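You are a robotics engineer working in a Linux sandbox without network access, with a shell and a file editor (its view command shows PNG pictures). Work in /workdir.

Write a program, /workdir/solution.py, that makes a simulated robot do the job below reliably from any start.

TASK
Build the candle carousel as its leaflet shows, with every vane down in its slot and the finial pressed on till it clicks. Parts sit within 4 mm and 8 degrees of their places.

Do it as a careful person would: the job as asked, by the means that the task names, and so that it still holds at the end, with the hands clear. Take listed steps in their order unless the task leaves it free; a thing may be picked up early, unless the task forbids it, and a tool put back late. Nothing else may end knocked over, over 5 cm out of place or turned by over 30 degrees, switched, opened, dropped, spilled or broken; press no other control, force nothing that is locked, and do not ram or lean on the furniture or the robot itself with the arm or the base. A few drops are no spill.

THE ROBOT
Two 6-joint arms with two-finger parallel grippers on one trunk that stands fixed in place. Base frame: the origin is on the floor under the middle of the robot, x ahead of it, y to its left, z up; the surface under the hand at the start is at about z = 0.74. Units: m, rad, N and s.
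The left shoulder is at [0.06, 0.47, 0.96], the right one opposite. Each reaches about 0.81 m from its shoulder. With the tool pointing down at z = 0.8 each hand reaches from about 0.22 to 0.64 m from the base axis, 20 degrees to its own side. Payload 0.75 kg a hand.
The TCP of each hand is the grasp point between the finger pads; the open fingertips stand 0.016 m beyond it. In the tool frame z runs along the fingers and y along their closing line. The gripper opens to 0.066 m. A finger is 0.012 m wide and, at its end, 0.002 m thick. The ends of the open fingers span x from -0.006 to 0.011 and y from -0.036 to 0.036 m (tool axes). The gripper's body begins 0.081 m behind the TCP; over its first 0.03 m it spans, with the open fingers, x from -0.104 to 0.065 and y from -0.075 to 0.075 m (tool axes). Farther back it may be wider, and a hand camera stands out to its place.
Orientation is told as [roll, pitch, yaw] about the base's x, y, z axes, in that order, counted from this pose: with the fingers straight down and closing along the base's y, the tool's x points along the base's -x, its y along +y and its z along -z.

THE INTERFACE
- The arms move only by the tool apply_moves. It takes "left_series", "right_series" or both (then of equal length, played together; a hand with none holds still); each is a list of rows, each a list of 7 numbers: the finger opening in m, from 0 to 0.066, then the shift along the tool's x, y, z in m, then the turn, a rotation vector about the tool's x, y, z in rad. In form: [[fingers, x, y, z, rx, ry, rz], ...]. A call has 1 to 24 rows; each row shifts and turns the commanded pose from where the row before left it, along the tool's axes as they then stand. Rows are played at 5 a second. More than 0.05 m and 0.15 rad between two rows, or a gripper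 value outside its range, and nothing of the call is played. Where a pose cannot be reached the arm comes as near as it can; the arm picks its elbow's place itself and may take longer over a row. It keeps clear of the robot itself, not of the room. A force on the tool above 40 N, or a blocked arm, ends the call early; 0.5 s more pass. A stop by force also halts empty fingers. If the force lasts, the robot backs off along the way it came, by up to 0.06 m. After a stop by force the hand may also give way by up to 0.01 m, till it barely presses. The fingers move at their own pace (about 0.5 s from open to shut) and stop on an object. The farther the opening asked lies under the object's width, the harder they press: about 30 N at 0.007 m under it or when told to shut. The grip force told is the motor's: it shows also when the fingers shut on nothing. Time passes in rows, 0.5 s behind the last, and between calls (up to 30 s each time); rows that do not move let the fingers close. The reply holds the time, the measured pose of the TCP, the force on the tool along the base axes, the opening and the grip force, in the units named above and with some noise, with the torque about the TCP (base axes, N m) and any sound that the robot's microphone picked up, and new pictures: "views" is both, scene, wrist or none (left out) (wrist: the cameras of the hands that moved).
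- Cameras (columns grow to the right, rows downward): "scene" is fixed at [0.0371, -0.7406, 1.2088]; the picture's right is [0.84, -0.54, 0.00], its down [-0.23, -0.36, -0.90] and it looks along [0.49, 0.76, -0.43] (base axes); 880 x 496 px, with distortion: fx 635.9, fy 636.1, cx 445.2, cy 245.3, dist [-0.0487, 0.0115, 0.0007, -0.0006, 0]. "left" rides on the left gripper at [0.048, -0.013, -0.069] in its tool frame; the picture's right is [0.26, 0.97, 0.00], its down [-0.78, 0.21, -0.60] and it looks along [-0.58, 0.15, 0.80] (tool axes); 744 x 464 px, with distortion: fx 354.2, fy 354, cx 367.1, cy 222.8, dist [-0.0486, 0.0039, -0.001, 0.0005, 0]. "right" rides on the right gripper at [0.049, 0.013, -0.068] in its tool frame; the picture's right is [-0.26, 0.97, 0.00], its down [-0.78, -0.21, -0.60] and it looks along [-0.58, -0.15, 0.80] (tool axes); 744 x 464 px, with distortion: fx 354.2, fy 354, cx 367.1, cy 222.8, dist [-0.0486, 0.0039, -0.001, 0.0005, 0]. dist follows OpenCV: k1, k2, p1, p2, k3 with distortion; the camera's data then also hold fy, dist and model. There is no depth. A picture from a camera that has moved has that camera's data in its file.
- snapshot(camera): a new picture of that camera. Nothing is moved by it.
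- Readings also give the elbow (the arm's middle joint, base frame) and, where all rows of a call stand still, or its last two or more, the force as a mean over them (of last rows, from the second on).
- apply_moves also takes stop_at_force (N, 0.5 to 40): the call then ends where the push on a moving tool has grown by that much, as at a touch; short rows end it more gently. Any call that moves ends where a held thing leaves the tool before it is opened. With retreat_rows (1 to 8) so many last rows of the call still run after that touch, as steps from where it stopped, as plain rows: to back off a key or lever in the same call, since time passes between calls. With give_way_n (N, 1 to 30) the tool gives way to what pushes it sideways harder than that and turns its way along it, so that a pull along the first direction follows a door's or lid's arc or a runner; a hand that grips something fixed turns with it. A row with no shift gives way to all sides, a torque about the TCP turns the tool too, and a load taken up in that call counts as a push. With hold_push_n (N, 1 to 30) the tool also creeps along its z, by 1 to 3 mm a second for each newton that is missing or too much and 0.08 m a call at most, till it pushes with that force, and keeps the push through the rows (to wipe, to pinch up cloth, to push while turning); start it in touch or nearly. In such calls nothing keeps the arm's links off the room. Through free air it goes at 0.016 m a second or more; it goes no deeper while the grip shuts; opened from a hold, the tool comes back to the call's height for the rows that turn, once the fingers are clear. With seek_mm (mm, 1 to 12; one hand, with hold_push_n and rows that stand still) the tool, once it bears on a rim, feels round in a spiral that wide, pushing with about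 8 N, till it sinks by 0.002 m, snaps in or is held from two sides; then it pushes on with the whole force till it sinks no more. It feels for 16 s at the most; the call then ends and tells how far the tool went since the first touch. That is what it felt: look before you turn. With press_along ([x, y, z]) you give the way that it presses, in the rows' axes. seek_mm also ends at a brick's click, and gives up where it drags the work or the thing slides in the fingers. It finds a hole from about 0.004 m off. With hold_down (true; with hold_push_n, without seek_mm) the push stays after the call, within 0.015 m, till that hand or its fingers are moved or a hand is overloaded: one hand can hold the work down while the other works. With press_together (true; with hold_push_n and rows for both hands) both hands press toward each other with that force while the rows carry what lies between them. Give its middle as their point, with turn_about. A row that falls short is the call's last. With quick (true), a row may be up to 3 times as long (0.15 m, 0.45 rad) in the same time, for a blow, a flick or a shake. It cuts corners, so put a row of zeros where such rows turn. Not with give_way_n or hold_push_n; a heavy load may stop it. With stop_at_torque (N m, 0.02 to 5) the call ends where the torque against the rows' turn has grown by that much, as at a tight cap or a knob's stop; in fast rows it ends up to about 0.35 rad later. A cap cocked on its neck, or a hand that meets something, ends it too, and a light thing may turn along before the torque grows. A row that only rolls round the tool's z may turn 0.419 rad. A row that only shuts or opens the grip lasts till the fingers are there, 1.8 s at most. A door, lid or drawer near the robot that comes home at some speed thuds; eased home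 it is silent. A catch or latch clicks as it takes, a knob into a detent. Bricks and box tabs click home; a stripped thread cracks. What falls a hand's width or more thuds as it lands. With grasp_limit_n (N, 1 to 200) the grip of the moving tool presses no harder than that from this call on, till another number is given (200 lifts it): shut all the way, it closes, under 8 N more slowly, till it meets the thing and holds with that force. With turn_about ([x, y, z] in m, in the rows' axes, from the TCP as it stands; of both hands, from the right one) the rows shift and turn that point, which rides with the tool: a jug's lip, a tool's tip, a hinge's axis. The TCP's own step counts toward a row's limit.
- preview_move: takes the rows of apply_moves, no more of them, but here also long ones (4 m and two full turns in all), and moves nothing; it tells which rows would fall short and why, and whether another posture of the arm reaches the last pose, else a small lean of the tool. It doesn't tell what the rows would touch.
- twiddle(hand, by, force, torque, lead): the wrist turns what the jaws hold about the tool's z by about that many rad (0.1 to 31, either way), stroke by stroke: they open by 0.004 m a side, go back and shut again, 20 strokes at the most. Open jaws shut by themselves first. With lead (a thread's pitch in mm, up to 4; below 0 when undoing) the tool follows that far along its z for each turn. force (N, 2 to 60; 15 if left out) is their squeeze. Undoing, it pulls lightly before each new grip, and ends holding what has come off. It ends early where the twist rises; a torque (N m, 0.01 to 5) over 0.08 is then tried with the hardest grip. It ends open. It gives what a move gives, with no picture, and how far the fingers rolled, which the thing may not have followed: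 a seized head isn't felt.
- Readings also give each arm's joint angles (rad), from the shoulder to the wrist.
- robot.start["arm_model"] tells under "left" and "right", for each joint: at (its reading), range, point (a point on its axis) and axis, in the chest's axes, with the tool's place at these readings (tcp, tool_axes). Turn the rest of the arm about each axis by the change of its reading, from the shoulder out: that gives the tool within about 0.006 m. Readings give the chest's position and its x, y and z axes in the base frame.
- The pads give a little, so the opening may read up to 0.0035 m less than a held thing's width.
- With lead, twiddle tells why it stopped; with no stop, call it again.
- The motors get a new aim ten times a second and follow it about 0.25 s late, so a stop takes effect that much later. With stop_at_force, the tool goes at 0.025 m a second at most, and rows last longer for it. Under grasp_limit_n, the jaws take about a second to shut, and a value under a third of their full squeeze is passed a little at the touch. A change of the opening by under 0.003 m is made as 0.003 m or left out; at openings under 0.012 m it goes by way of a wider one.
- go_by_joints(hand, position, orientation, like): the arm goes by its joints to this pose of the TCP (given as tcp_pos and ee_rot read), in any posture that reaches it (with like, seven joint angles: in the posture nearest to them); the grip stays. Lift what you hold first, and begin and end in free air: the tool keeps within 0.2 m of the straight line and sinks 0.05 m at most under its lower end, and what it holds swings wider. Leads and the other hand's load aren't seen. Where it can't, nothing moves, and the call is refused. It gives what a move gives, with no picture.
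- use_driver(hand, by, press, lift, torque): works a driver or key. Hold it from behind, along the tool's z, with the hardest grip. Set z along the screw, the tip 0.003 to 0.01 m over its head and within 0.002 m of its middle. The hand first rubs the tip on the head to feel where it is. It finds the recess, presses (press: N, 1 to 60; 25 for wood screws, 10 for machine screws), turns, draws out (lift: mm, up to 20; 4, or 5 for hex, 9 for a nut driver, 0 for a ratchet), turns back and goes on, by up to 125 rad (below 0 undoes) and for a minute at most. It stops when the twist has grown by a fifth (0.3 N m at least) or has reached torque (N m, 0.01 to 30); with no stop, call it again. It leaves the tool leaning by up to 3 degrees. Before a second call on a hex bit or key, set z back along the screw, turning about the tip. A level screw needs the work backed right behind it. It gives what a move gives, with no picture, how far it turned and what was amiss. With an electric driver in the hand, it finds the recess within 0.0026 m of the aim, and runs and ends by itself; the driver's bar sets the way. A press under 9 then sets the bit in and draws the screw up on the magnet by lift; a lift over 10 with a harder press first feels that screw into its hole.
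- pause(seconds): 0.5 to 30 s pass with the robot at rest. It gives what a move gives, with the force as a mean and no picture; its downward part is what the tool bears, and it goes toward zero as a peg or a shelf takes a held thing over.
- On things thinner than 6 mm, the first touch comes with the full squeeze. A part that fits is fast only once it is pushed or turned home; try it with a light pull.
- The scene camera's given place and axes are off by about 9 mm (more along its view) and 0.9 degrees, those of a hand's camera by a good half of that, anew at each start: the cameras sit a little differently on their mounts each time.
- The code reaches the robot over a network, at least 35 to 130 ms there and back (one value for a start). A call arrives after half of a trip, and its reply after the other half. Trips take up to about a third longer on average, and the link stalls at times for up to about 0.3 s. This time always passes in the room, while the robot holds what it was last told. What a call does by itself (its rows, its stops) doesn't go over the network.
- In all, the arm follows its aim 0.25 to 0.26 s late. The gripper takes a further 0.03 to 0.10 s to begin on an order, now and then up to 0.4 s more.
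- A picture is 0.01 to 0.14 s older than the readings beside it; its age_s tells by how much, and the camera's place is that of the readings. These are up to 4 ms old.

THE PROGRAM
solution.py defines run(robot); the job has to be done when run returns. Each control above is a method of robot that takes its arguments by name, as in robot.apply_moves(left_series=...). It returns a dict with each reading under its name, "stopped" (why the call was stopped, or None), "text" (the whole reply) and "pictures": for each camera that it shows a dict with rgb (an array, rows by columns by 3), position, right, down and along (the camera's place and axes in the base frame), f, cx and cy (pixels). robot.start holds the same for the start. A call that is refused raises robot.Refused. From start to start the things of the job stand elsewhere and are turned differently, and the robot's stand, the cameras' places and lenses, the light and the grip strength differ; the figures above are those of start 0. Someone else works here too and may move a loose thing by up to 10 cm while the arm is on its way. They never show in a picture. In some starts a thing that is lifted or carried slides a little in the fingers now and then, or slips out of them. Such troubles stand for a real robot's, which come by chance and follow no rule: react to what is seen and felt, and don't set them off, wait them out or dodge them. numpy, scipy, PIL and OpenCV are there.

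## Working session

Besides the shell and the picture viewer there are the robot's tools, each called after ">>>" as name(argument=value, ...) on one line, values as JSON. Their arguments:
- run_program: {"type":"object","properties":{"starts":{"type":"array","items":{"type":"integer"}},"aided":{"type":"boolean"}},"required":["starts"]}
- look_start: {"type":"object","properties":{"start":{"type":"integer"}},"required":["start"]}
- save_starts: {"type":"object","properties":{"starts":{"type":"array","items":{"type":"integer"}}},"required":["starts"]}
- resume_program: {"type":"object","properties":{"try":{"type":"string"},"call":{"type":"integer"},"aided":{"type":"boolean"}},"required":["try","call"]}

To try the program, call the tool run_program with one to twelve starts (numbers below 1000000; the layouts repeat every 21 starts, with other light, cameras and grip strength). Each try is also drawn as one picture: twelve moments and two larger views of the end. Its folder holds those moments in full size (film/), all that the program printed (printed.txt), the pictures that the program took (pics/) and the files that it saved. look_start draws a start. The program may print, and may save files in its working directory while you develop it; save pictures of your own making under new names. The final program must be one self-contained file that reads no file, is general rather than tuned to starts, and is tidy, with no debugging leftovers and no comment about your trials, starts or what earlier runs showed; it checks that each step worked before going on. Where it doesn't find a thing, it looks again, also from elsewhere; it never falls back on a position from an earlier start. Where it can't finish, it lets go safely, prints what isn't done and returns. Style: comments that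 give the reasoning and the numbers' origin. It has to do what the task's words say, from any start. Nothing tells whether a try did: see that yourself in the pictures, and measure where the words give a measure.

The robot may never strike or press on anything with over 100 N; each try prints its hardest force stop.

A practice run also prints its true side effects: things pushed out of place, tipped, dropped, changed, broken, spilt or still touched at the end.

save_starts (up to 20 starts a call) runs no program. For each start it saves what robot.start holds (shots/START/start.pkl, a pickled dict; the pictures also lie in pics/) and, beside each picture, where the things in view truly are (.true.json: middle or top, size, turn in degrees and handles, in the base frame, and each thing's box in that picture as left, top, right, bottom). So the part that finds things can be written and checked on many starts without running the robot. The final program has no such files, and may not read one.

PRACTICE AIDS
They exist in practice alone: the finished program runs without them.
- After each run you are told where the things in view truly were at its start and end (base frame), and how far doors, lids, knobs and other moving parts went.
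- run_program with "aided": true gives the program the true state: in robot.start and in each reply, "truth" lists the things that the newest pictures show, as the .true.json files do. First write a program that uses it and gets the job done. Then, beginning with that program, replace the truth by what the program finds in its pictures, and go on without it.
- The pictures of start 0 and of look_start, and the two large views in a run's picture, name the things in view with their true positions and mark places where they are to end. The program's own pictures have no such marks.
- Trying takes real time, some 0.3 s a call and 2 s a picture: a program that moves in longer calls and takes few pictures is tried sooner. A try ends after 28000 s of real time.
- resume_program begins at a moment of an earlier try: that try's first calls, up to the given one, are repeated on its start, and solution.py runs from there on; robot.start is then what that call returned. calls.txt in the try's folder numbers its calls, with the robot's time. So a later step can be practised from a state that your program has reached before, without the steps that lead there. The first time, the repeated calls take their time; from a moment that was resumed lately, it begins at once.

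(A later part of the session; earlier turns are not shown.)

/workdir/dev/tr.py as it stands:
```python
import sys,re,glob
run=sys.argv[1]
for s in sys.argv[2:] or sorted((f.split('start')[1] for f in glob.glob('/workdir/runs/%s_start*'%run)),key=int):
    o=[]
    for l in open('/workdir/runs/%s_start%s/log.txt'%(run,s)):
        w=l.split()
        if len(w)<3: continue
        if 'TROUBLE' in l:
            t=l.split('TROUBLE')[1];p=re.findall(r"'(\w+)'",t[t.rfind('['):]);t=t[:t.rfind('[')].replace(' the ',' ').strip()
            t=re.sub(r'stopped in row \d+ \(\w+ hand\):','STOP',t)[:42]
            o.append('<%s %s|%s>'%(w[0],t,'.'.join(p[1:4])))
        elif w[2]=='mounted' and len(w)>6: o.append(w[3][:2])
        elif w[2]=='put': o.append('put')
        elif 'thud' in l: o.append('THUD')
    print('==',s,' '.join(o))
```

>>> run_program(starts=[64,65,66,67,68,69,71,72,73,75,76,79], aided=false)

```text
start 64: the program ran to its end; ended at 2765 s after 1170 calls; force stops 0; side effects: none; picture: runs/030_start64/film.png
truly, at the start (base frame, m): carousel platter middle [0.515, -0.108, 0.83], turned 92.0 degrees; wooden tree middle [0.621, 0.047, 0.755], turned 81.0 degrees; wooden tree middle [0.607, 0.183, 0.768], turned -175.0 degrees; wooden tree middle [0.43, -0.04, 0.776], turned -110.0 degrees; turned post middle [0.328, -0.04, 0.818], turned -90.0 degrees; turned post middle [0.328, -0.1, 0.818], turned -90.0 degrees; small taper middle [0.253, -0.04, 0.784], turned -90.0 degrees; small taper middle [0.253, -0.09, 0.784], turned -90.0 degrees; small taper middle [0.253, -0.14, 0.784], turned -90.0 degrees; small taper middle [0.253, -0.19, 0.784], turned -90.0 degrees; rotor hub middle [0.361, -0.247, 0.762], turned 46.0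 degrees; rotor vane middle [0.296, 0.427, 0.758], turned -101.0 degrees; rotor vane middle [0.294, 0.31, 0.767], turned 0.0 degrees; rotor vane middle [0.373, 0.453, 0.758], turned -104.0 degrees; rotor vane middle [0.563, 0.436, 0.759], turned 47.0 degrees; rotor vane middle [0.448, 0.268, 0.758], turned 167.0 degrees
truly, at the end (base frame, m): carousel platter middle [0.438, 0.131, 0.849], turned 148.0 degrees; wooden tree middle [0.419, 0.1, 0.801], turned -158.0 degrees; wooden tree middle [0.474, 0.13, 0.801], turned 118.0 degrees; wooden tree middle [0.421, 0.162, 0.801], turned -122.0 degrees; turned post middle [0.437, 0.212, 0.834], turned -65.0 degrees; turned post middle [0.438, 0.049, 0.834], turned -111.0 degrees; cross beam middle [0.438, 0.13, 0.894], turned -89.0 degrees; small taper middle [0.498, 0.072, 0.802], turned -160.0 degrees; small taper middle [0.497, 0.191, 0.802], turned -89.0 degrees; small taper middle [0.379, 0.071, 0.802], turned 36.0 degrees; small taper middle [0.378, 0.19, 0.802], turned 60.0 degrees; rotor hub middle [0.438, 0.13, 0.929], turned -151.0 degrees; rotor vane middle [0.488, 0.1, 0.938], turned -31.0 degrees; rotor vane middle [0.388, 0.16, 0.939], turned 149.0 degrees; rotor vane middle [0.439, 0.189, 0.939], turned 89.0 degrees; rotor vane middle [0.437, 0.072, 0.938], turned -91.0 degrees
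The carousel is built.
1170 2765 cpu 378
1170 2765 mounted 19 troubles 2

start 65: the program ran to its end; ended at 5849 s after 2528 calls; force stops 0; side effects: cc hub is still touched; picture: runs/030_start65/film.png
truly, at the start (base frame, m): carousel platter middle [0.619, -0.327, 0.83], turned 4.0 degrees; wooden tree middle [0.657, -0.151, 0.768], turned 3.0 degrees; wooden tree middle [0.596, -0.119, 0.776], turned 128.0 degrees; wooden tree middle [0.657, -0.069, 0.768], turned 26.0 degrees; turned post middle [0.378, -0.14, 0.818], turned -90.0 degrees; turned post middle [0.378, -0.2, 0.818], turned -90.0 degrees; cross beam middle [0.313, 0.03, 0.753], turned -90.0 degrees; small taper middle [0.303, -0.14, 0.784], turned -90.0 degrees; small taper middle [0.303, -0.19, 0.784], turned -90.0 degrees; small taper middle [0.303, -0.24, 0.784], turned -90.0 degrees; small taper middle [0.303, -0.29, 0.784], turned -90.0 degrees; rotor hub middle [0.456, -0.284, 0.763], turned -2.0 degrees; rotor vane middle [0.448, 0.345, 0.759], turned -155.0 degrees; rotor vane middle [0.324, 0.241, 0.759], turned -110.0 degrees; rotor vane middle [0.43, 0.23, 0.761], turned 1.0 degrees; rotor vane middle [0.586, 0.339, 0.758], turned -153.0 degrees
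truly, at the end (base frame, m): carousel platter middle [0.487, 0.03, 0.85], turned 10.0 degrees; wooden tree middle [0.458, 0.007, 0.802], turned 34.0 degrees; wooden tree middle [0.519, 0.017, 0.8], turned 109.0 degrees; wooden tree middle [0.479, 0.065, 0.801], turned -12.0 degrees; turned post middle [0.486, -0.052, 0.834], turned -35.0 degrees; turned post middle [0.486, 0.112, 0.834], turned 8.0 degrees; cross beam middle [0.487, 0.03, 0.894], turned -90.0 degrees; small taper middle [0.426, 0.089, 0.802], turned -53.0 degrees; small taper middle [0.545, 0.089, 0.802], turned -97.0 degrees; small taper middle [0.426, -0.03, 0.802], turned -127.0 degrees; small taper middle [0.545, -0.029, 0.802], turned 143.0 degrees; rotor hub middle [0.486, 0.029, 0.952], turned 68.0 degrees; rotor vane middle [0.44, 0.346, 0.758], turned -166.0 degrees; rotor vane middle [0.323, 0.241, 0.758], turned -110.0 degrees; rotor vane middle [0.434, 0.231, 0.761], turned -2.0 degrees; rotor vane middle [0.586, 0.339, 0.758], turned -153.0 degrees
2528 5849 FAILED RuntimeError('enough')
2528 5849 cpu 291
2528 5849 mounted 11 troubles 19

start 66: the program ran to its end; ended at 2039 s after 930 calls; force stops 0; side effects: none; picture: runs/030_start66/film.png
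truly, at the start (base frame, m): carousel platter middle [0.534, -0.314, 0.83], turned 93.0 degrees; wooden tree middle [0.65, -0.028, 0.768], turned -56.0 degrees; wooden tree middle [0.631, -0.185, 0.776], turned 155.0 degrees; wooden tree middle [0.503, -0.125, 0.776], turned -54.0 degrees; turned post middle [0.378, -0.14, 0.818], turned -90.0 degrees; turned post middle [0.378, -0.2, 0.818], turned -90.0 degrees; cross beam middle [0.276, -0.021, 0.753], turned 76.0 degrees; small taper middle [0.303, -0.14, 0.784], turned -90.0 degrees; small taper middle [0.303, -0.19, 0.784], turned -90.0 degrees; small taper middle [0.303, -0.24, 0.784], turned -90.0 degrees; small taper middle [0.303, -0.29, 0.784], turned -90.0 degrees; rotor hub middle [0.422, -0.321, 0.763], turned 170.0 degrees; rotor vane middle [0.275, 0.213, 0.759], turned -94.0 degrees; rotor vane middle [0.412, 0.218, 0.758], turned -77.0 degrees; rotor vane middle [0.383, 0.36, 0.758], turned 31.0 degrees; rotor vane middle [0.523, 0.365, 0.758], turned -37.0 degrees
truly, at the end (base frame, m): carousel platter middle [0.488, 0.03, 0.849], turned 152.0 degrees; wooden tree middle [0.471, -0.002, 0.801], turned 10.0 degrees; wooden tree middle [0.524, 0.031, 0.801], turned 163.0 degrees; wooden tree middle [0.469, 0.061, 0.801], turned -156.0 degrees; turned post middle [0.488, -0.052, 0.834], turned -29.0 degrees; turned post middle [0.488, 0.112, 0.834], turned 150.0 degrees; cross beam middle [0.488, 0.029, 0.894], turned 90.0 degrees; small taper middle [0.547, -0.029, 0.802], turned -177.0 degrees; small taper middle [0.548, 0.089, 0.802], turned -91.0 degrees; small taper middle [0.428, 0.089, 0.802], turned 28.0 degrees; small taper middle [0.429, -0.029, 0.802], turned -125.0 degrees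; rotor hub middle [0.488, 0.03, 0.929], turned -28.0 degrees; rotor vane middle [0.54, 0.003, 0.939], turned -28.0 degrees; rotor vane middle [0.538, 0.061, 0.937], turned 32.0 degrees; rotor vane middle [0.439, -0.001, 0.94], turned -147.0 degrees; rotor vane middle [0.491, -0.028, 0.94], turned -88.0 degrees
The carousel is built.
930 2039 cpu 221
930 2039 mounted 19 troubles 0

start 67: the program ran to its end; ended at 3838 s after 1718 calls; force stops 0; side effects: none; picture: runs/030_start67/film.png
truly, at the start (base frame, m): carousel platter middle [0.55, -0.332, 0.83], turned -10.0 degrees; wooden tree middle [0.506, -0.127, 0.776], turned -149.0 degrees; wooden tree middle [0.626, -0.082, 0.776], turned -16.0 degrees; wooden tree middle [0.555, -0.161, 0.776], turned -73.0 degrees; turned post middle [0.378, -0.14, 0.818], turned -90.0 degrees; turned post middle [0.378, -0.2, 0.818], turned -90.0 degrees; cross beam middle [0.27, -0.064, 0.753], turned -92.0 degrees; small taper middle [0.303, -0.14, 0.784], turned -90.0 degrees; small taper middle [0.303, -0.19, 0.784], turned -90.0 degrees; small taper middle [0.303, -0.24, 0.784], turned -90.0 degrees; small taper middle [0.303, -0.29, 0.784], turned -90.0 degrees; rotor hub middle [0.422, -0.328, 0.763], turned 95.0 degrees; rotor vane middle [0.398, 0.317, 0.758], turned -95.0 degrees; rotor vane middle [0.619, 0.357, 0.75], turned -52.0 degrees; rotor vane middle [0.429, 0.212, 0.761], turned 2.0 degrees; rotor vane middle [0.479, 0.367, 0.757], turned 147.0 degrees
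truly, at the end (base frame, m): carousel platter middle [0.488, 0.03, 0.849], turned 35.0 degrees; wooden tree middle [0.474, -0.003, 0.801], turned -160.0 degrees; wooden tree middle [0.468, 0.059, 0.801], turned -74.0 degrees; wooden tree middle [0.525, 0.033, 0.801], turned -86.0 degrees; turned post middle [0.488, 0.112, 0.834], turned -85.0 degrees; turned post middle [0.489, -0.052, 0.834], turned -116.0 degrees; cross beam middle [0.489, 0.029, 0.894], turned -90.0 degrees; small taper middle [0.429, -0.03, 0.802], turned -49.0 degrees; small taper middle [0.548, 0.089, 0.802], turned -103.0 degrees; small taper middle [0.548, -0.03, 0.802], turned 159.0 degrees; small taper middle [0.429, 0.089, 0.802], turned 59.0 degrees; rotor hub middle [0.488, 0.03, 0.929], turned -142.0 degrees; rotor vane middle [0.443, -0.007, 0.939], turned -142.0 degrees; rotor vane middle [0.434, 0.052, 0.938], turned 158.0 degrees; rotor vane middle [0.48, 0.088, 0.938], turned 98.0 degrees; rotor vane middle [0.543, 0.008, 0.939], turned -22.0 degrees
The carousel is built.
1718 3838 cpu 275
1718 3838 mounted 19 troubles 9

start 68: the program ran to its end; ended at 3555 s after 1489 calls; force stops 1, the hardest at 44 N; side effects: none; picture: runs/030_start68/film.png
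truly, at the start (base frame, m): carousel platter middle [0.553, -0.254, 0.83], turned -30.0 degrees; wooden tree middle [0.515, -0.066, 0.776], turned -156.0 degrees; wooden tree middle [0.48, -0.128, 0.776], turned 83.0 degrees; wooden tree middle [0.615, 0.177, 0.757], turned 40.0 degrees; turned post middle [0.328, -0.09, 0.818], turned -90.0 degrees; turned post middle [0.328, -0.15, 0.818], turned -90.0 degrees; cross beam middle [0.284, 0.11, 0.753], turned 87.0 degrees; small taper middle [0.253, -0.09, 0.784], turned -90.0 degrees; small taper middle [0.253, -0.14, 0.784], turned -90.0 degrees; small taper middle [0.253, -0.19, 0.784], turned -90.0 degrees; small taper middle [0.253, -0.24, 0.784], turned -90.0 degrees; rotor hub middle [0.375, -0.284, 0.763], turned -120.0 degrees; rotor vane middle [0.358, 0.329, 0.758], turned 84.0 degrees; rotor vane middle [0.243, 0.348, 0.761], turned -68.0 degrees; rotor vane middle [0.278, 0.244, 0.759], turned 176.0 degrees; rotor vane middle [0.476, 0.383, 0.758], turned -139.0 degrees
truly, at the end (base frame, m): carousel platter middle [0.437, 0.079, 0.849], turned 20.0 degrees; wooden tree middle [0.414, 0.051, 0.801], turned -165.0 degrees; wooden tree middle [0.473, 0.073, 0.801], turned -11.0 degrees; wooden tree middle [0.425, 0.113, 0.801], turned -70.0 degrees; turned post middle [0.437, -0.003, 0.834], turned -116.0 degrees; turned post middle [0.437, 0.161, 0.834], turned 138.0 degrees; cross beam middle [0.437, 0.079, 0.894], turned 90.0 degrees; small taper middle [0.497, 0.02, 0.802], turned 178.0 degrees; small taper middle [0.496, 0.139, 0.802], turned -89.0 degrees; small taper middle [0.377, 0.138, 0.802], turned 91.0 degrees; small taper middle [0.378, 0.019, 0.802], turned 23.0 degrees; rotor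 hub middle [0.437, 0.079, 0.929], turned 5.0 degrees; rotor vane middle [0.379, 0.074, 0.938], turned -175.0 degrees; rotor vane middle [0.496, 0.084, 0.938], turned 5.0 degrees; rotor vane middle [0.412, 0.026, 0.939], turned -115.0 degrees; rotor vane middle [0.404, 0.127, 0.938], turned 125.0 degrees
The carousel is built.
1489 3555 cpu 400
1489 3555 mounted 19 troubles 14

start 69: the program ran to its end; ended at 2153 s after 986 calls; force stops 0; side effects: none; picture: runs/030_start69/film.png
truly, at the start (base frame, m): carousel platter middle [0.562, -0.203, 0.83], turned -66.0 degrees; wooden tree middle [0.296, 0.066, 0.776], turned -160.0 degrees; wooden tree middle [0.6, 0.044, 0.768], turned -98.0 degrees; wooden tree middle [0.614, -0.005, 0.768], turned -84.0 degrees; turned post middle [0.328, -0.09, 0.818], turned -90.0 degrees; turned post middle [0.328, -0.15, 0.818], turned -90.0 degrees; cross beam middle [0.232, 0.087, 0.753], turned 83.0 degrees; small taper middle [0.253, -0.09, 0.784], turned -90.0 degrees; small taper middle [0.253, -0.14, 0.784], turned -90.0 degrees; small taper middle [0.253, -0.19, 0.784], turned -90.0 degrees; small taper middle [0.253, -0.24, 0.784], turned -90.0 degrees; rotor hub middle [0.42, -0.274, 0.763], turned 30.0 degrees; rotor vane middle [0.278, 0.404, 0.761], turned -170.0 degrees; rotor vane middle [0.294, 0.33, 0.767], turned 0.0 degrees; rotor vane middle [0.33, 0.233, 0.758], turned -14.0 degrees; rotor vane middle [0.558, 0.345, 0.76], turned -140.0 degrees
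truly, at the end (base frame, m): carousel platter middle [0.438, 0.079, 0.849], turned -88.0 degrees; wooden tree middle [0.474, 0.081, 0.801], turned 162.0 degrees; wooden tree middle [0.418, 0.109, 0.801], turned -144.0 degrees; wooden tree middle [0.421, 0.047, 0.801], turned -41.0 degrees; turned post middle [0.438, 0.161, 0.834], turned -67.0 degrees; turned post middle [0.437, -0.003, 0.834], turned -114.0 degrees; cross beam middle [0.437, 0.079, 0.894], turned 90.0 degrees; small taper middle [0.378, 0.02, 0.802], turned 14.0 degrees; small taper middle [0.497, 0.138, 0.802], turned -96.0 degrees; small taper middle [0.497, 0.02, 0.802], turned 165.0 degrees; small taper middle [0.379, 0.139, 0.802], turned 82.0 degrees; rotor hub middle [0.438, 0.079, 0.929], turned 165.0 degrees; rotor vane middle [0.48, 0.12, 0.936], turned 45.0 degrees; rotor vane middle [0.424, 0.136, 0.938], turned 104.0 degrees; rotor vane middle [0.455, 0.023, 0.94], turned -73.0 degrees; rotor vane middle [0.382, 0.096, 0.94], turned 163.0 degrees
The carousel is built.
986 2153 cpu 261
986 2153 mounted 19 troubles 2

start 71: the program ran to its end; ended at 2182 s after 949 calls; force stops 0; side effects: none; picture: runs/030_start71/film.png
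truly, at the start (base frame, m): carousel platter middle [0.566, -0.299, 0.83], turned 37.0 degrees; wooden tree middle [0.627, -0.093, 0.776], turned 116.0 degrees; wooden tree middle [0.259, -0.167, 0.776], turned 135.0 degrees; wooden tree middle [0.683, 0.074, 0.751], turned -86.0 degrees; turned post middle [0.378, -0.14, 0.818], turned -90.0 degrees; turned post middle [0.378, -0.2, 0.818], turned -90.0 degrees; cross beam middle [0.313, -0.011, 0.753], turned 68.0 degrees; small taper middle [0.303, -0.14, 0.784], turned -90.0 degrees; small taper middle [0.303, -0.19, 0.784], turned -90.0 degrees; small taper middle [0.303, -0.24, 0.784], turned -90.0 degrees; small taper middle [0.303, -0.29, 0.784], turned -90.0 degrees; rotor hub middle [0.383, -0.35, 0.761], turned 108.0 degrees; rotor vane middle [0.353, 0.353, 0.759], turned -147.0 degrees; rotor vane middle [0.384, 0.243, 0.758], turned 66.0 degrees; rotor vane middle [0.286, 0.193, 0.756], turned -169.0 degrees; rotor vane middle [0.485, 0.355, 0.758], turned -78.0 degrees
truly, at the end (base frame, m): carousel platter middle [0.488, 0.03, 0.849], turned 33.0 degrees; wooden tree middle [0.524, 0.032, 0.801], turned 135.0 degrees; wooden tree middle [0.468, 0.06, 0.801], turned -92.0 degrees; wooden tree middle [0.472, -0.002, 0.801], turned -88.0 degrees; turned post middle [0.488, -0.052, 0.834], turned -28.0 degrees; turned post middle [0.488, 0.112, 0.834], turned 148.0 degrees; cross beam middle [0.488, 0.029, 0.894], turned 90.0 degrees; small taper middle [0.547, -0.029, 0.802], turned -173.0 degrees; small taper middle [0.429, 0.089, 0.802], turned 11.0 degrees; small taper middle [0.548, 0.089, 0.802], turned -110.0 degrees; small taper middle [0.429, -0.029, 0.802], turned -120.0 degrees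; rotor hub middle [0.488, 0.03, 0.929], turned -87.0 degrees; rotor vane middle [0.436, 0.056, 0.938], turned 153.0 degrees; rotor vane middle [0.439, -0.002, 0.938], turned -147.0 degrees; rotor vane middle [0.54, 0.003, 0.939], turned -27.0 degrees; rotor vane middle [0.49, -0.029, 0.938], turned -87.0 degrees
The carousel is built.
949 2182 cpu 213
949 2182 mounted 19 troubles 1

start 72: the program ran to its end; ended at 4411 s after 1735 calls; force stops 1, the hardest at 40 N; side effects: none; picture: runs/030_start72/film.png
truly, at the start (base frame, m): carousel platter middle [0.556, -0.296, 0.83], turned -130.0 degrees; wooden tree middle [0.63, -0.163, 0.776], turned -118.0 degrees; wooden tree middle [0.58, -0.159, 0.776], turned 82.0 degrees; wooden tree middle [0.622, -0.118, 0.776], turned -89.0 degrees; turned post middle [0.378, -0.14, 0.818], turned -90.0 degrees; turned post middle [0.378, -0.2, 0.818], turned -90.0 degrees; cross beam middle [0.337, 0.044, 0.753], turned -96.0 degrees; small taper middle [0.303, -0.14, 0.784], turned -90.0 degrees; small taper middle [0.303, -0.19, 0.784], turned -90.0 degrees; small taper middle [0.303, -0.24, 0.784], turned -90.0 degrees; small taper middle [0.303, -0.29, 0.784], turned -90.0 degrees; rotor hub middle [0.369, -0.274, 0.763], turned -62.0 degrees; rotor vane middle [0.286, 0.334, 0.761], turned -79.0 degrees; rotor vane middle [0.262, 0.203, 0.752], turned -79.0 degrees; rotor vane middle [0.39, 0.2, 0.758], turned 110.0 degrees; rotor vane middle [0.63, 0.2, 0.758], turned 74.0 degrees
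truly, at the end (base frame, m): carousel platter middle [0.651, 0.131, 0.849], turned -163.0 degrees; wooden tree middle [0.615, 0.139, 0.801], turned -112.0 degrees; wooden tree middle [0.661, 0.097, 0.801], turned -35.0 degrees; wooden tree middle [0.675, 0.158, 0.8], turned -125.0 degrees; turned post middle [0.605, 0.063, 0.835], turned -67.0 degrees; turned post middle [0.696, 0.199, 0.833], turned 92.0 degrees; cross beam middle [0.653, 0.131, 0.838], turned 11.0 degrees; small taper middle [0.733, 0.147, 0.8], turned -123.0 degrees; small taper middle [0.634, 0.213, 0.802], turned 43.0 degrees; small taper middle [0.667, 0.048, 0.801], turned 117.0 degrees; small taper middle [0.57, 0.115, 0.804], turned -158.0 degrees; rotor hub middle [0.705, 0.019, 0.764], turned -109.0 degrees; rotor vane middle [0.679, -0.033, 0.752], turned -110.0 degrees; rotor vane middle [0.549, -0.26, 0.758], turned -121.0 degrees; rotor vane middle [0.365, 0.222, 0.758], turned 108.0 degrees; rotor vane middle [0.563, 0.351, 0.758], turned 164.0 degrees
1735 4411 FAILED Trouble('no hub is to be found')
1735 4411 cpu 728
1735 4411 mounted 11 troubles 12

start 73: the program ran to its end; ended at 2286 s after 992 calls; force stops 0; side effects: none; picture: runs/030_start73/film.png
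truly, at the start (base frame, m): carousel platter middle [0.504, -0.152, 0.83], turned 82.0 degrees; wooden tree middle [0.627, 0.08, 0.757], turned -107.0 degrees; wooden tree middle [0.578, 0.179, 0.776], turned 84.0 degrees; wooden tree middle [0.411, -0.132, 0.776], turned -89.0 degrees; turned post middle [0.328, -0.09, 0.818], turned -90.0 degrees; turned post middle [0.328, -0.15, 0.818], turned -90.0 degrees; cross beam middle [0.263, 0.08, 0.753], turned -90.0 degrees; small taper middle [0.253, -0.09, 0.784], turned -90.0 degrees; small taper middle [0.253, -0.14, 0.784], turned -90.0 degrees; small taper middle [0.253, -0.19, 0.784], turned -90.0 degrees; small taper middle [0.253, -0.24, 0.784], turned -90.0 degrees; rotor hub middle [0.333, -0.225, 0.763], turned -36.0 degrees; rotor vane middle [0.294, 0.4, 0.767], turned 0.0 degrees; rotor vane middle [0.311, 0.334, 0.758], turned 169.0 degrees; rotor vane middle [0.328, 0.295, 0.758], turned 1.0 degrees; rotor vane middle [0.444, 0.4, 0.767], turned 0.0 degrees
truly, at the end (base frame, m): carousel platter middle [0.438, 0.08, 0.849], turned 154.0 degrees; wooden tree middle [0.418, 0.11, 0.801], turned 154.0 degrees; wooden tree middle [0.474, 0.083, 0.801], turned 51.0 degrees; wooden tree middle [0.422, 0.048, 0.801], turned 138.0 degrees; turned post middle [0.438, -0.002, 0.834], turned -107.0 degrees; turned post middle [0.438, 0.162, 0.834], turned 145.0 degrees; cross beam middle [0.438, 0.081, 0.894], turned -90.0 degrees; small taper middle [0.498, 0.139, 0.802], turned -77.0 degrees; small taper middle [0.497, 0.021, 0.802], turned 179.0 degrees; small taper middle [0.379, 0.14, 0.802], turned 105.0 degrees; small taper middle [0.379, 0.021, 0.802], turned 27.0 degrees; rotor hub middle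 [0.438, 0.08, 0.929], turned 92.0 degrees; rotor vane middle [0.49, 0.052, 0.938], turned -28.0 degrees; rotor vane middle [0.44, 0.022, 0.939], turned -88.0 degrees; rotor vane middle [0.387, 0.108, 0.939], turned 152.0 degrees; rotor vane middle [0.437, 0.139, 0.938], turned 92.0 degrees
/workdir/dev/harness.py:72: RuntimeWarning: invalid value encountered in arccos
  log(' pick',part.kind.name,hand,part.T[:3,3]*1e3,'up',part.T[2,:3],'w %.1f cost %.1f tilt %.0f skew %.0f'%(grip.width[0]*1e3,grip.cost[0],np.arccos(-T[2,2])/DEG,norm(between(grip.G[0],grip.open_at[0])[3:])/DEG),'at',apply(grip.G[0],PADS)*1e3);return orig(s,part,hand,grip,T)
The carousel is built.
992 2286 cpu 260
992 2286 mounted 19 troubles 1

start 75: the program ran to its end; ended at 2704 s after 1168 calls; force stops 0; side effects: none; picture: runs/030_start75/film.png
truly, at the start (base frame, m): carousel platter middle [0.602, -0.226, 0.83], turned 174.0 degrees; wooden tree middle [0.648, 0.088, 0.768], turned 2.0 degrees; wooden tree middle [0.67, -0.045, 0.755], turned 92.0 degrees; wooden tree middle [0.417, -0.042, 0.776], turned 179.0 degrees; turned post middle [0.378, -0.04, 0.818], turned -90.0 degrees; turned post middle [0.378, -0.1, 0.818], turned -90.0 degrees; cross beam middle [0.319, 0.077, 0.753], turned 65.0 degrees; small taper middle [0.303, -0.04, 0.784], turned -90.0 degrees; small taper middle [0.303, -0.09, 0.784], turned -90.0 degrees; small taper middle [0.303, -0.14, 0.784], turned -90.0 degrees; small taper middle [0.303, -0.19, 0.784], turned -90.0 degrees; rotor hub middle [0.429, -0.192, 0.763], turned 103.0 degrees; rotor vane middle [0.368, 0.441, 0.758], turned 166.0 degrees; rotor vane middle [0.344, 0.38, 0.767], turned 0.0 degrees; rotor vane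 middle [0.328, 0.291, 0.754], turned 13.0 degrees; rotor vane middle [0.568, 0.455, 0.758], turned 19.0 degrees
truly, at the end (base frame, m): carousel platter middle [0.488, 0.13, 0.849], turned -88.0 degrees; wooden tree middle [0.524, 0.131, 0.801], turned -54.0 degrees; wooden tree middle [0.469, 0.16, 0.801], turned -127.0 degrees; wooden tree middle [0.471, 0.098, 0.801], turned 129.0 degrees; turned post middle [0.488, 0.212, 0.834], turned -68.0 degrees; turned post middle [0.488, 0.048, 0.834], turned -117.0 degrees; cross beam middle [0.488, 0.13, 0.894], turned 90.0 degrees; small taper middle [0.429, 0.189, 0.802], turned -25.0 degrees; small taper middle [0.548, 0.07, 0.802], turned -140.0 degrees; small taper middle [0.547, 0.189, 0.802], turned -147.0 degrees; small taper middle [0.428, 0.071, 0.802], turned -164.0 degrees; rotor hub middle [0.488, 0.13, 0.929], turned 149.0 degrees; rotor vane middle [0.438, 0.16, 0.939], turned 149.0 degrees; rotor vane middle [0.49, 0.188, 0.938], turned 89.0 degrees; rotor vane middle [0.54, 0.158, 0.938], turned 29.0 degrees; rotor vane middle [0.487, 0.071, 0.939], turned -92.0 degrees
/workdir/dev/harness.py:72: RuntimeWarning: invalid value encountered in arccos
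  log(' pick',part.kind.name,hand,part.T[:3,3]*1e3,'up',part.T[2,:3],'w %.1f cost %.1f tilt %.0f skew %.0f'%(grip.width[0]*1e3,grip.cost[0],np.arccos(-T[2,2])/DEG,norm(between(grip.G[0],grip.open_at[0])[3:])/DEG),'at',apply(grip.G[0],PADS)*1e3);return orig(s,part,hand,grip,T)
The carousel is built.
1168 2704 cpu 295
1168 2704 mounted 19 troubles 1

start 76: the program ran to its end; ended at 2638 s after 1128 calls; force stops 0; side effects: none; picture: runs/030_start76/film.png
truly, at the start (base frame, m): carousel platter middle [0.53, -0.217, 0.83], turned 0.0 degrees; wooden tree middle [0.471, -0.057, 0.776], turned -48.0 degrees; wooden tree middle [0.586, -0.126, 0.776], turned -57.0 degrees; wooden tree middle [0.625, -0.068, 0.776], turned 15.0 degrees; turned post middle [0.378, -0.09, 0.818], turned -90.0 degrees; turned post middle [0.378, -0.15, 0.818], turned -90.0 degrees; cross beam middle [0.313, 0.08, 0.753], turned -90.0 degrees; small taper middle [0.303, -0.09, 0.784], turned -90.0 degrees; small taper middle [0.303, -0.14, 0.784], turned -90.0 degrees; small taper middle [0.303, -0.19, 0.784], turned -90.0 degrees; small taper middle [0.303, -0.24, 0.784], turned -90.0 degrees; rotor hub middle [0.384, -0.251, 0.763], turned -55.0 degrees; rotor vane middle [0.361, 0.402, 0.758], turned 126.0 degrees; rotor vane middle [0.344, 0.33, 0.767], turned 0.0 degrees; rotor vane middle [0.265, 0.116, 0.75], turned -81.0 degrees; rotor vane middle [0.602, 0.348, 0.758], turned -111.0 degrees
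truly, at the end (base frame, m): carousel platter middle [0.489, 0.08, 0.849], turned -78.0 degrees; wooden tree middle [0.524, 0.087, 0.801], turned 89.0 degrees; wooden tree middle [0.478, 0.046, 0.801], turned 13.0 degrees; wooden tree middle [0.465, 0.107, 0.801], turned -26.0 degrees; turned post middle [0.49, 0.162, 0.834], turned -63.0 degrees; turned post middle [0.489, -0.002, 0.834], turned -58.0 degrees; cross beam middle [0.49, 0.08, 0.894], turned -90.0 degrees; small taper middle [0.43, 0.139, 0.802], turned -46.0 degrees; small taper middle [0.549, 0.139, 0.802], turned -94.0 degrees; small taper middle [0.548, 0.02, 0.802], turned 160.0 degrees; small taper middle [0.43, 0.021, 0.802], turned 34.0 degrees; rotor hub middle [0.489, 0.08, 0.929], turned 165.0 degrees; rotor vane middle [0.433, 0.096, 0.939], turned 165.0 degrees; rotor vane middle [0.475, 0.137, 0.939], turned 105.0 degrees; rotor vane middle [0.531, 0.121, 0.938], turned 45.0 degrees; rotor vane middle [0.504, 0.023, 0.939], turned -75.0 degrees
The carousel is built.
1128 2638 cpu 259
1128 2638 mounted 19 troubles 1

start 79: the program ran to its end; ended at 2547 s after 1102 calls; force stops 0; side effects: none; picture: runs/030_start79/film.png
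truly, at the start (base frame, m): carousel platter middle [0.623, -0.246, 0.83], turned 173.0 degrees; wooden tree middle [0.314, -0.096, 0.776], turned -155.0 degrees; wooden tree middle [0.504, -0.184, 0.776], turned -10.0 degrees; wooden tree middle [0.421, -0.131, 0.776], turned -177.0 degrees; turned post middle [0.378, -0.14, 0.818], turned -90.0 degrees; turned post middle [0.378, -0.2, 0.818], turned -90.0 degrees; cross beam middle [0.284, 0.043, 0.753], turned -110.0 degrees; small taper middle [0.303, -0.14, 0.784], turned -90.0 degrees; small taper middle [0.303, -0.19, 0.784], turned -90.0 degrees; small taper middle [0.303, -0.24, 0.784], turned -90.0 degrees; small taper middle [0.303, -0.29, 0.784], turned -90.0 degrees; rotor hub middle [0.507, -0.259, 0.763], turned 101.0 degrees; rotor vane middle [0.423, 0.333, 0.761], turned -5.0 degrees; rotor vane middle [0.288, 0.277, 0.758], turned -28.0 degrees; rotor vane middle [0.344, 0.21, 0.767], turned 0.0 degrees; rotor vane middle [0.605, 0.371, 0.752], turned -20.0 degrees
truly, at the end (base frame, m): carousel platter middle [0.488, 0.03, 0.849], turned 155.0 degrees; wooden tree middle [0.524, 0.033, 0.801], turned -124.0 degrees; wooden tree middle [0.467, 0.06, 0.801], turned -127.0 degrees; wooden tree middle [0.473, -0.002, 0.801], turned 135.0 degrees; turned post middle [0.488, -0.052, 0.834], turned -29.0 degrees; turned post middle [0.488, 0.112, 0.834], turned 10.0 degrees; cross beam middle [0.488, 0.03, 0.894], turned -90.0 degrees; small taper middle [0.547, 0.089, 0.802], turned -75.0 degrees; small taper middle [0.547, -0.029, 0.802], turned 179.0 degrees; small taper middle [0.429, -0.03, 0.802], turned -130.0 degrees; small taper middle [0.429, 0.09, 0.802], turned 58.0 degrees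; rotor hub middle [0.488, 0.03, 0.929], turned -144.0 degrees; rotor vane middle [0.494, -0.028, 0.938], turned -84.0 degrees; rotor vane middle [0.441, -0.005, 0.939], turned -144.0 degrees; rotor vane middle [0.482, 0.088, 0.939], turned 96.0 degrees; rotor vane middle [0.435, 0.054, 0.939], turned 156.0 degrees
The carousel is built.
1102 2547 cpu 234
1102 2547 mounted 19 troubles 3
```

```bash
cd /workdir; python dev/tr.py 030 | cut -c1-170
```

```text
== 64 pl tr tr tr po po be ta ta ta ta hu va va va <856 there is no clear way for left arm|take.pick.go> va va va <1060 finial does not lie in hand as expected|take.pick.
== 65 pl tr tr tr po po be ta ta ta ta <663 hub does not go on|run.enter> <868 hub does not go on|run.enter> <918 platter is not to be seen clearly|run.enter.line_up> <11
== 66 pl tr tr tr po po be ta ta ta ta hu va va va va va va fi
== 67 pl tr tr tr po po <377 beam does not go down|run.lower> <530 beam does not go down|run.lower> <643 beam does not go on|run.enter> <786 beam does not go down|run.low
== 68 pl tr tr tr po po be ta ta ta ta hu va <674 fingers did not get vane|take.pick.grasp> va <776 vane has shifted|take> <821 vane has slid in fingers|run.approach> va 
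== 69 pl tr tr tr po po <337 beam does not go down|run.lower> be ta ta ta ta hu va va va va <815 vane does not lie in hand as expected|run.approach.look> va va fi
== 71 pl tr tr tr po po be ta ta ta ta <513 hub is not where it was|take.pick> hu va va va va va va fi
== 72 <57 fingers did not get vane|fetch_early.take.pick> put pl tr tr tr <289 post has slid in fingers|run.approach> po po <388 beam has shifted|take> be ta ta ta ta hu 
== 73 pl tr tr <155 tree has shifted|take> tr po po be ta ta ta ta hu va va va va va va fi
== 75 pl tr tr tr po po be ta ta ta ta <602 STOP held thing left tool; commanded pose |hand_over.go.follow> hu va va va va va va fi
== 76 put pl tr tr tr po po be ta ta ta ta hu va va va va va <960 fingers did not get vane|take.pick.grasp> va fi
== 79 pl tr tr tr po po be ta ta ta ta hu va va va va <847 vane does not lie in hand as expected|run.enter.look> <858 vane does not lie in hand as expected|hand_over.trac
```

View /workdir/runs/030_start72/film.png

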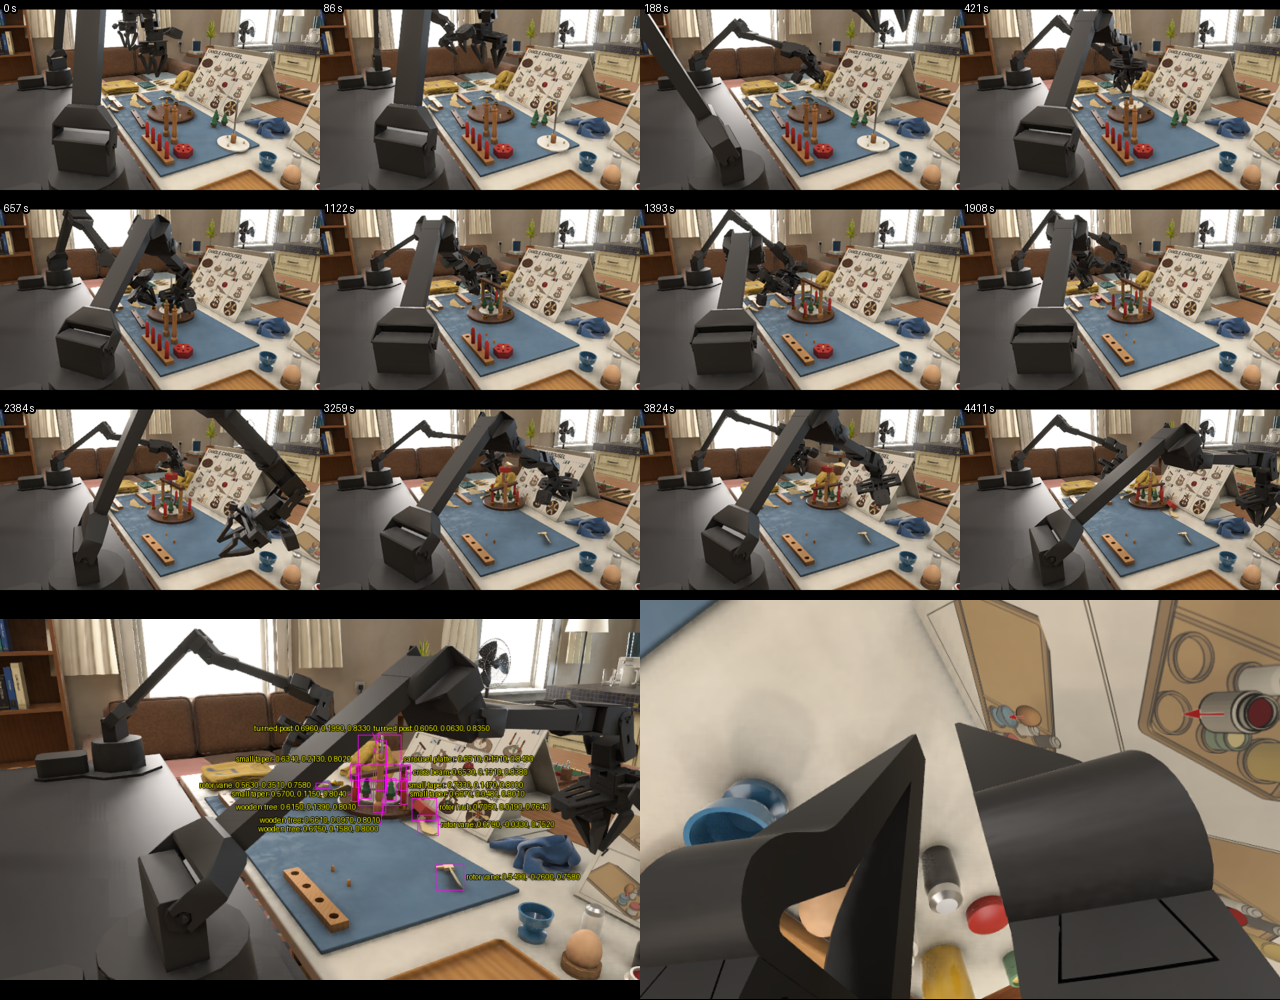

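```bash
cd /workdir; python dev/tr.py 030 72 65 67 68 79 | fold -w 240; cat dev/sh.sh; grep -n -v "^ *[0-9]* *[0-9]*    \(fit\|settle\|straight\|sink\|fingers\)" runs/030_start72/log.txt | awk '$2>690' | cut -c1-230 | head -70
```

```text
== 72 <57 fingers did not get vane|fetch_early.take.pick> put pl tr tr tr <289 post has slid in fingers|run.approach> po po <388 beam has shifted|take> be ta ta ta ta hu <745 vane does not go down|run.lower> <752 hub is not to be seen clear
ly|run.approach.look> put <754 there is no place to put vane down|put_down> put <827 fingers did not get vane|fetch_early.take.pick> hu <878 vane is not where it was|take.pick> put <1094 there is no place to put vane down|fetch_early.put_do
wn> <1102 there is no clear way for right arm|hand_over.go> <1228 hub is not to be seen clearly|run.approach.look> put <1488 no hub is to be found|find_again>
== 65 pl tr tr tr po po be ta ta ta ta <663 hub does not go on|run.enter> <868 hub does not go on|run.enter> <918 platter is not to be seen clearly|run.enter.line_up> <1135 hub does not go on|run.enter> put <1136 there is no place to put hu
b down|put_down> <1336 hub does not go on|run.enter> <1375 platter is not to be seen clearly|run.enter.line_up> <1579 hub does not go on|run.enter> put <1581 there is no place to put hub down|put_down> <1681 hub does not go down|run.lower> 
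<1771 hub does not go on|run.enter> <1873 hub does not go on|run.enter> put <1874 there is no place to put hub down|put_down> <2001 hub does not go on|run.enter> <2103 hub does not go on|run.enter> <2128 fingers did not get hub|hand_over.gr
asp> put <2130 there is no place to put hub down|put_down> <2342 hub does not go on|run.enter> <2528 hub does not go on|run.enter>
== 67 pl tr tr tr po po <377 beam does not go down|run.lower> <530 beam does not go down|run.lower> <643 beam does not go on|run.enter> <786 beam does not go down|run.lower> put <817 beam has shifted|take> be ta ta ta ta hu <1089 vane is no
t where it was|take.pick> va va va va <1364 vane is not where it was|take.pick> va <1457 fingers did not get vane|take.pick.grasp> <1484 fingers did not get vane|take.pick.grasp> put va fi
== 68 pl tr tr tr po po be ta ta ta ta hu va <674 fingers did not get vane|take.pick.grasp> va <776 vane has shifted|take> <821 vane has slid in fingers|run.approach> va va va <1041 fingers did not get vane|take.pick.grasp> <1076 fingers di
d not get vane|take.pick.grasp> <1107 fingers did not get vane|take.pick.grasp> <1132 STOP force on tool passed its limit at 44 |take.pick.grasp> <1163 fingers did not get vane|take.pick.grasp> <1197 fingers did not get vane|take.pick.grasp
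> <1230 fingers did not get vane|take.pick.grasp> <1278 fingers did not get vane|hand_over.grasp> put <1285 vane could not be taken to its place in th|> va <1392 finial has shifted|take> <1395 finial has shifted|take> fi
== 79 pl tr tr tr po po be ta ta ta ta hu va va va va <847 vane does not lie in hand as expected|run.enter.look> <858 vane does not lie in hand as expected|hand_over.track> put va va <1028 finial has slid in fingers|run.approach> fi
#!/bin/bash
# RUN a b
awk -v a=$2 -v b=$3 '$1>=a && $1<=b' /workdir/runs/$1/log.txt | grep -v "${4:-zzzz}" | awk '{$2="";print}' | sed 's/\] \[[^]]*\]\( \[[^]]*\]\)*$/]/' | cut -c1-140 | awk '{k=$1; if(k==p && $2=="fit"){c++; if(c>1){last=$0; next}} else {if(last!="")print "  .."last; last=""; c=0}; p=k; print}'
469: 745 1733   TROUBLE the vane does not go down ['bring', 'run', 'lower']
470: 745 1733  mount vane left [-8.5 14.7 22. ] tilt 18
477: 752 1750  forget hub [485.1  31.6 925.9]
478: 752 1750   TROUBLE the hub is not to be seen clearly ['bring', 'run', 'approach', 'look']
479: 752 1750  put down vane left
480: 754 1759   TROUBLE there is no place to put the vane down ['bring', 'put_down']
481: 754 1759  put down vane left
483: 758 1778  forget vane [382.4 335.3 774.3]
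487: 811 1914  detect 19 hub 0.87 [403.6 272.3 744.8] up 1.00 vane 0.92 [402.1 289.9 767.4] up 1.00 missing []
488: 811 1914  pick vane left [246.9 243.2 747.3] up [-0.  -0.8  0.6] w 6.2 cost 5.0 tilt 33 skew 28 at [ 0.   0.  12.2]
501: 827 1968  forget vane [258.7 205.7 750.2]
502: 827 1968   TROUBLE the fingers did not get the vane ['bring', 'fetch_early', 'take', 'pick', 'grasp']
503: 841 2000  detect 5 vane 0.93 [247.  243.5 747.1] up 0.63 missing []
504: 841 2000  pick hub left [404.  272.6 744.7] up [-0.  0.  1.] w 54.0 cost 1.3 tilt 22 skew 0 at [-0.  -0.4 11.1]
516: 852 2034  mount hub left [  0.    0.  146.3] tilt 23
532: 872 2068  mounted hub [ 0.1 -0.9 -0.1 -0.6 -1.  -0.1] 0.83
533: 872 2068  pick vane left [399.7 286.5 768.8] up [-0.  0.  1.] w 6.2 cost 1.5 tilt 18 skew 0 at [ 1.5  0.  12.4]
537: 878 2088  forget vane [395.5 327.6 771.2]
538: 878 2088   TROUBLE the vane is not where it was ['bring', 'take', 'pick']
539: 899 2132  detect 9  missing ['vane']
540: 934 2228  detect 23  missing ['vane']
541: 934 2228  detect 23  missing ['vane']
542:1041 2527    ! apply_moves stopped in row 6 (left hand): the force on the tool passed its limit at 40 N (the readings are from after the stop); the commanded pose is now the measured one []
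543:1075 2611    ! apply_moves stopped in row 9 (left hand): the arm was blocked (hand on something outside); the commanded pose is now the measured one []
544:1077 2614  detect 76  missing ['vane']
545:1077 2614  pick vane left [247.6 244.5 748. ] up [-0.  -0.8  0.6] w 6.2 cost 3.7 tilt 40 skew 18 at [ 0.2  0.  12.3]
557:1094 2681  put down vane left
558:1094 2681   TROUBLE there is no place to put the vane down ['bring', 'fetch_early', 'put_down']
559:1094 2681  handover left [ 402.4 -140.8  874.5] w 2.2 at [32.6 -0.7 11.5]
564:1102 2706   TROUBLE there is no clear way for the right arm ['bring', 'hand_over', 'go']
565:1102 2706  handover left [ 399.  -100.2  844.4] w 2.2 at [32.5 -0.8 11.5]
576:1121 2748  handover right [ 432.5 -127.9  850.9] w 6.2 at [ 1.5  0.  12.4]
591:1147 2809  handover left [406.5 -77.6 867.7] w 2.2 at [32.9 -0.3 11.7]
602:1168 2860  handover right [ 373.6 -190.9  845.6] w 6.2 at [ 1.5  0.  12.4]
615:1191 2915  handover left [423.9 202.3 868.2] w 2.2 at [50.4 -0.8 11.5]
627:1218 2986  mount vane right [17.  0. 22.] tilt 116
635:1228 3024  forget hub [485.2  31.3 926.1]
636:1228 3024   TROUBLE the hub is not to be seen clearly ['bring', 'run', 'approach', 'look']
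637:1228 3024  put down vane right
639:1234 3051  forget vane [ 554.4 -247.6  778.5]
650:1280 3160  forget vane [386.4 199.7 755.5]
651:1280 3160  forget vane [646.8 199.2 743.8]
652:1280 3160  detect 18 vane 0.88 [ 562.7 -223.5  748.4] up 0.11 vane 0.84 [378.2 186.2 749.9] up 0.16 missing ['hub', 'vane']
653:1374 3414  forget vane [555.5 214.9 755. ]
654:1374 3414  detect 54 vane 0.68 [544.  252.7 749.2] up 0.07 missing ['hub', 'vane']
655:1374 3414  detect 54  missing ['hub', 'vane']
656:1488 3728  detect 99  missing ['hub', 'vane']
657:1488 3728   TROUBLE no hub is to be found ['bring', 'find_again']
666:1521 3846  detect 12  missing ['hub', 'vane']
667:1563 3956  detect 29  missing ['hub', 'vane']
668:1563 3956  detect 29  missing ['hub', 'vane']
669:1735 4411  detect 96  missing ['hub', 'vane']
670:1735 4411 Traceback (most recent call last):
671:  File "/workdir/dev/harness.py", line 45, in <lambda>
672:    orig=getattr(cls,name);setattr(cls,name,lambda self,*a,**k:f(orig,self,*a,**k))
673:                                                               ~^^^^^^^^^^^^^^^^^^
674:  File "/workdir/dev/harness.py", line 96, in _
675:    checkpoint(s);return orig(s,*a)
676:                         ~~~~^^^^^^
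677:  File "/workdir/dev/sol.py", line 2760, in bring
678:    return self.find_again(step)
679:           ~~~~~~~~~~~~~~~^^^^^^
680:  File "/workdir/dev/sol.py", line 2748, in find_again
681:    raise Trouble('no %s is to be found' % step.kind.name, 12)
682:sol.Trouble: no hub is to be found
684:1735 4411 FAILED Trouble('no hub is to be found')
685:1735 4411 cpu 728
686:1735 4411 mounted 11 troubles 12
```

```bash
cd /workdir; dev/sh.sh 030_start72 695 760; dev/sh.sh 030_start72 841 880 'settle\|straight'
```

```text
696  settle l 8 2.09 [-0. -1.8 4.6]
698  fit l 2 vane 0.85/109 d0.3 hub 0.94/333 d0.4 rel [ -7.6 13.4 43.6 0.6 0.1 119.5]
699  sink -3.0 [1.7 0.3 0.9] F [ 8. -6.6 3.1]
707  settle l 8 2.74 [ 1.7 -1.8 4.8]
709  fit l 2 vane 0.86/110 d0.2 hub 0.95/329 d0.1 rel [ -6.1 13.9 44.2 0.7 0.2 119.8]
710  sink -3.0 [ 0.6 -0.8 -3.4] F [ 6.1 -4.6 1.6]
718  settle l 8 1.79 [ 1. -1.2 3.9]
720  fit l 2 vane 0.84/110 d0.3 hub 0.94/334 d0.3 rel [ -6.9 14.1 43.7 -3. 2.4 119.5]
721  sink 14.6 [ 1.5 -0.3 -9.3] F [11.9 -8.5 8.6]
723  fit l 2 vane 0.83/109 d0.2 hub 0.95/323 d1.0 rel [ -5.8 13.1 35.5 -0.1 -0.1 120.2]
724  sink -4.6 [0.2 0.5 0.2] F [ 22.2 -15.6 9.4]
732  settle l 8 0.69 [-0.2 0.4 -0.8]
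734  fit l 2 vane 0.85/106 d0.1 hub 0.95/322 d0.6 rel [ -8.6 14.2 38.2 -0.9 -1.3 120.4]
735  sink 9.1 [ -0.1 0.2 -10. ] F [10.6 -8.1 1.8]
737  fit l 2 vane 0.81/93 d0.2 hub 0.97/318 d0.6 rel [ -8.6 15.4 27.4 -0.9 1.5 119.6]
738  straight l [0.9 0. 3.5] F [-15.1 11.8 -6.4] o 5.9
740  fit l 2 vane 0.77/90 d0.3 hub 0.95/307 d0.8 rel [ -8.8 15.3 24.5 -0.5 0.4 121.4]
741  straight l [ 0.5 -1. 9.3] F [-18.9 15.5 -7. ] o 5.9
743  fit l 2 vane 0.80/92 d0.4 hub 0.96/313 d1.6 rel [ -9.3 15.4 25.2 -4.9 -0.5 120.2]
744  straight l [1.5 0.2 5.6] F [-14.9 12.3 -6. ] o 5.9
745  straight l [ 1.5 0.1 10. ] F [-18.9 15.8 -8.9] o 5.9
745  TROUBLE the vane does not go down ['bring', 'run', 'lower']
745  mount vane left [-8.5 14.7 22. ] tilt 18
752  fit l 2 vane 0.67/161 d1.6 hub 0.11/338 d1.1 rel [ -6.8 14.6 47.1 -3.2 -1. 117.2]
752  fit l 2 hub 0.16/345 [-0.7 -1.1 0.2 1.2 2.4 0.5]
  ..752  fit l 2 vane 0.68/159 d1.0 hub 0.17/339 d2.8 rel [ -8.4 15. 44.9 -6. -2.6 118.4]
752  forget hub [485.1 31.6 925.9]
752  TROUBLE the hub is not to be seen clearly ['bring', 'run', 'approach', 'look']
752  put down vane left
754  TROUBLE there is no place to put the vane down ['bring', 'put_down']
754  put down vane left
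758  straight l [5.6 2.9 9.7] F [-3. 7.1 14. ] o 6.2
758  forget vane [382.4 335.3 774.3]
759  fingers l 15.1->15.2 0.6
760  straight l [-2.2 1.6 0.4] F [-0.2 -1.7 -1.7] o 15.2
841  detect 5 vane 0.93 [247. 243.5 747.1] up 0.63 missing []
841  pick hub left [404. 272.6 744.7] up [-0. 0. 1.] w 54.0 cost 1.3 tilt 22 skew 0 at [-0. -0.4 11.1]
844  fingers l 62.0->61.7 0.0
846  fit l 1 hub 0.90/156 [-0.1 0. 0.7 -0.6 0.5 -0.3]
846  fit l 1 hub 0.91/156 [-0. -0. 0.1 -0. 0. 0. ]
848  fit l 2 hub 0.91/340 [ 0.5 0. -0.3 0.2 -0.3 0.1]
848  fit l 1 hub 0.92/184 [ 0. -0. 0. -0. -0. -0.]
  ..848  fit l 2 racks 0.91/266 [ 0.2 0.2 0.6 -0. -0.2 0.1]
850  fingers l 0.0->53.3 31.2
852  fit l 1 hub 0.72/233 [0.2 0.8 0. 0. 0.3 0.1]
852  mount hub left [ 0. 0. 146.3] tilt 23
858  fit l 2 hub 0.77/376 d0.1 platter 0.90/136 d1.9 rel [ 0.8 -0.6 180.2 0.1 -0.2 88.1]
858  fit l 2 platter 0.92/130 [-0.9 -1. -0.1 -0.4 0.4 0.2]
  ..858  fit l 2 hub 0.77/376 d0.0 platter 0.93/135 d1.2 rel [ 0.7 -0.6 180.4 0. -0.2 88.3]
862  fit l 2 hub 0.78/384 d0.0 platter 0.87/122 d0.4 rel [ 0.3 -0.3 169.7 -0.4 0.1 89.3]
863  sink 10.7 [ 0. 0.2 -12.1] F [ 6.9 -5.3 2. ]
865  fit l 2 hub 0.78/383 d0.0 platter 0.92/121 d0.4 rel [ 1. -0.3 157.4 -0.5 1.4 90.5]
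868  fit l 2 hub 0.78/389 d0.0 platter 0.95/121 d0.7 rel [ 0.5 -0.2 146. 0.8 -0.5 89.9]
869  fingers l 62.5->63.2 0.0
872  fit l 2 platter 0.97/99 [-0.4 -0.2 0.7 -0.4 -0.6 0.1]
872  fit l 2 hub 0.83/420 d0.9 platter 0.97/102 d0.1 rel [ 0.9 0.1 146.3 0.3 -1.2 89.8]
  ..872  fit l 2 hub 0.83/418 d0.0 platter 0.96/102 d0.1 rel [ 0.9 0.1 146.2 0.3 -1.2 89.9]
872  mounted hub [ 0.1 -0.9 -0.1 -0.6 -1. -0.1] 0.83
872  pick vane left [399.7 286.5 768.8] up [-0. 0. 1.] w 6.2 cost 1.5 tilt 18 skew 0 at [ 1.5 0. 12.4]
876  fingers l 14.2->14.3 0.1
878  fit l 1 vane 0.00/100 [ 0.2 -0.6 0. -0.6 -0.3 0.2]
878  fit l 1 vane 0.00/100 [-0. 0. 0. -0. -0. 0.]
878  forget vane [395.5 327.6 771.2]
878  TROUBLE the vane is not where it was ['bring', 'take', 'pick']
```

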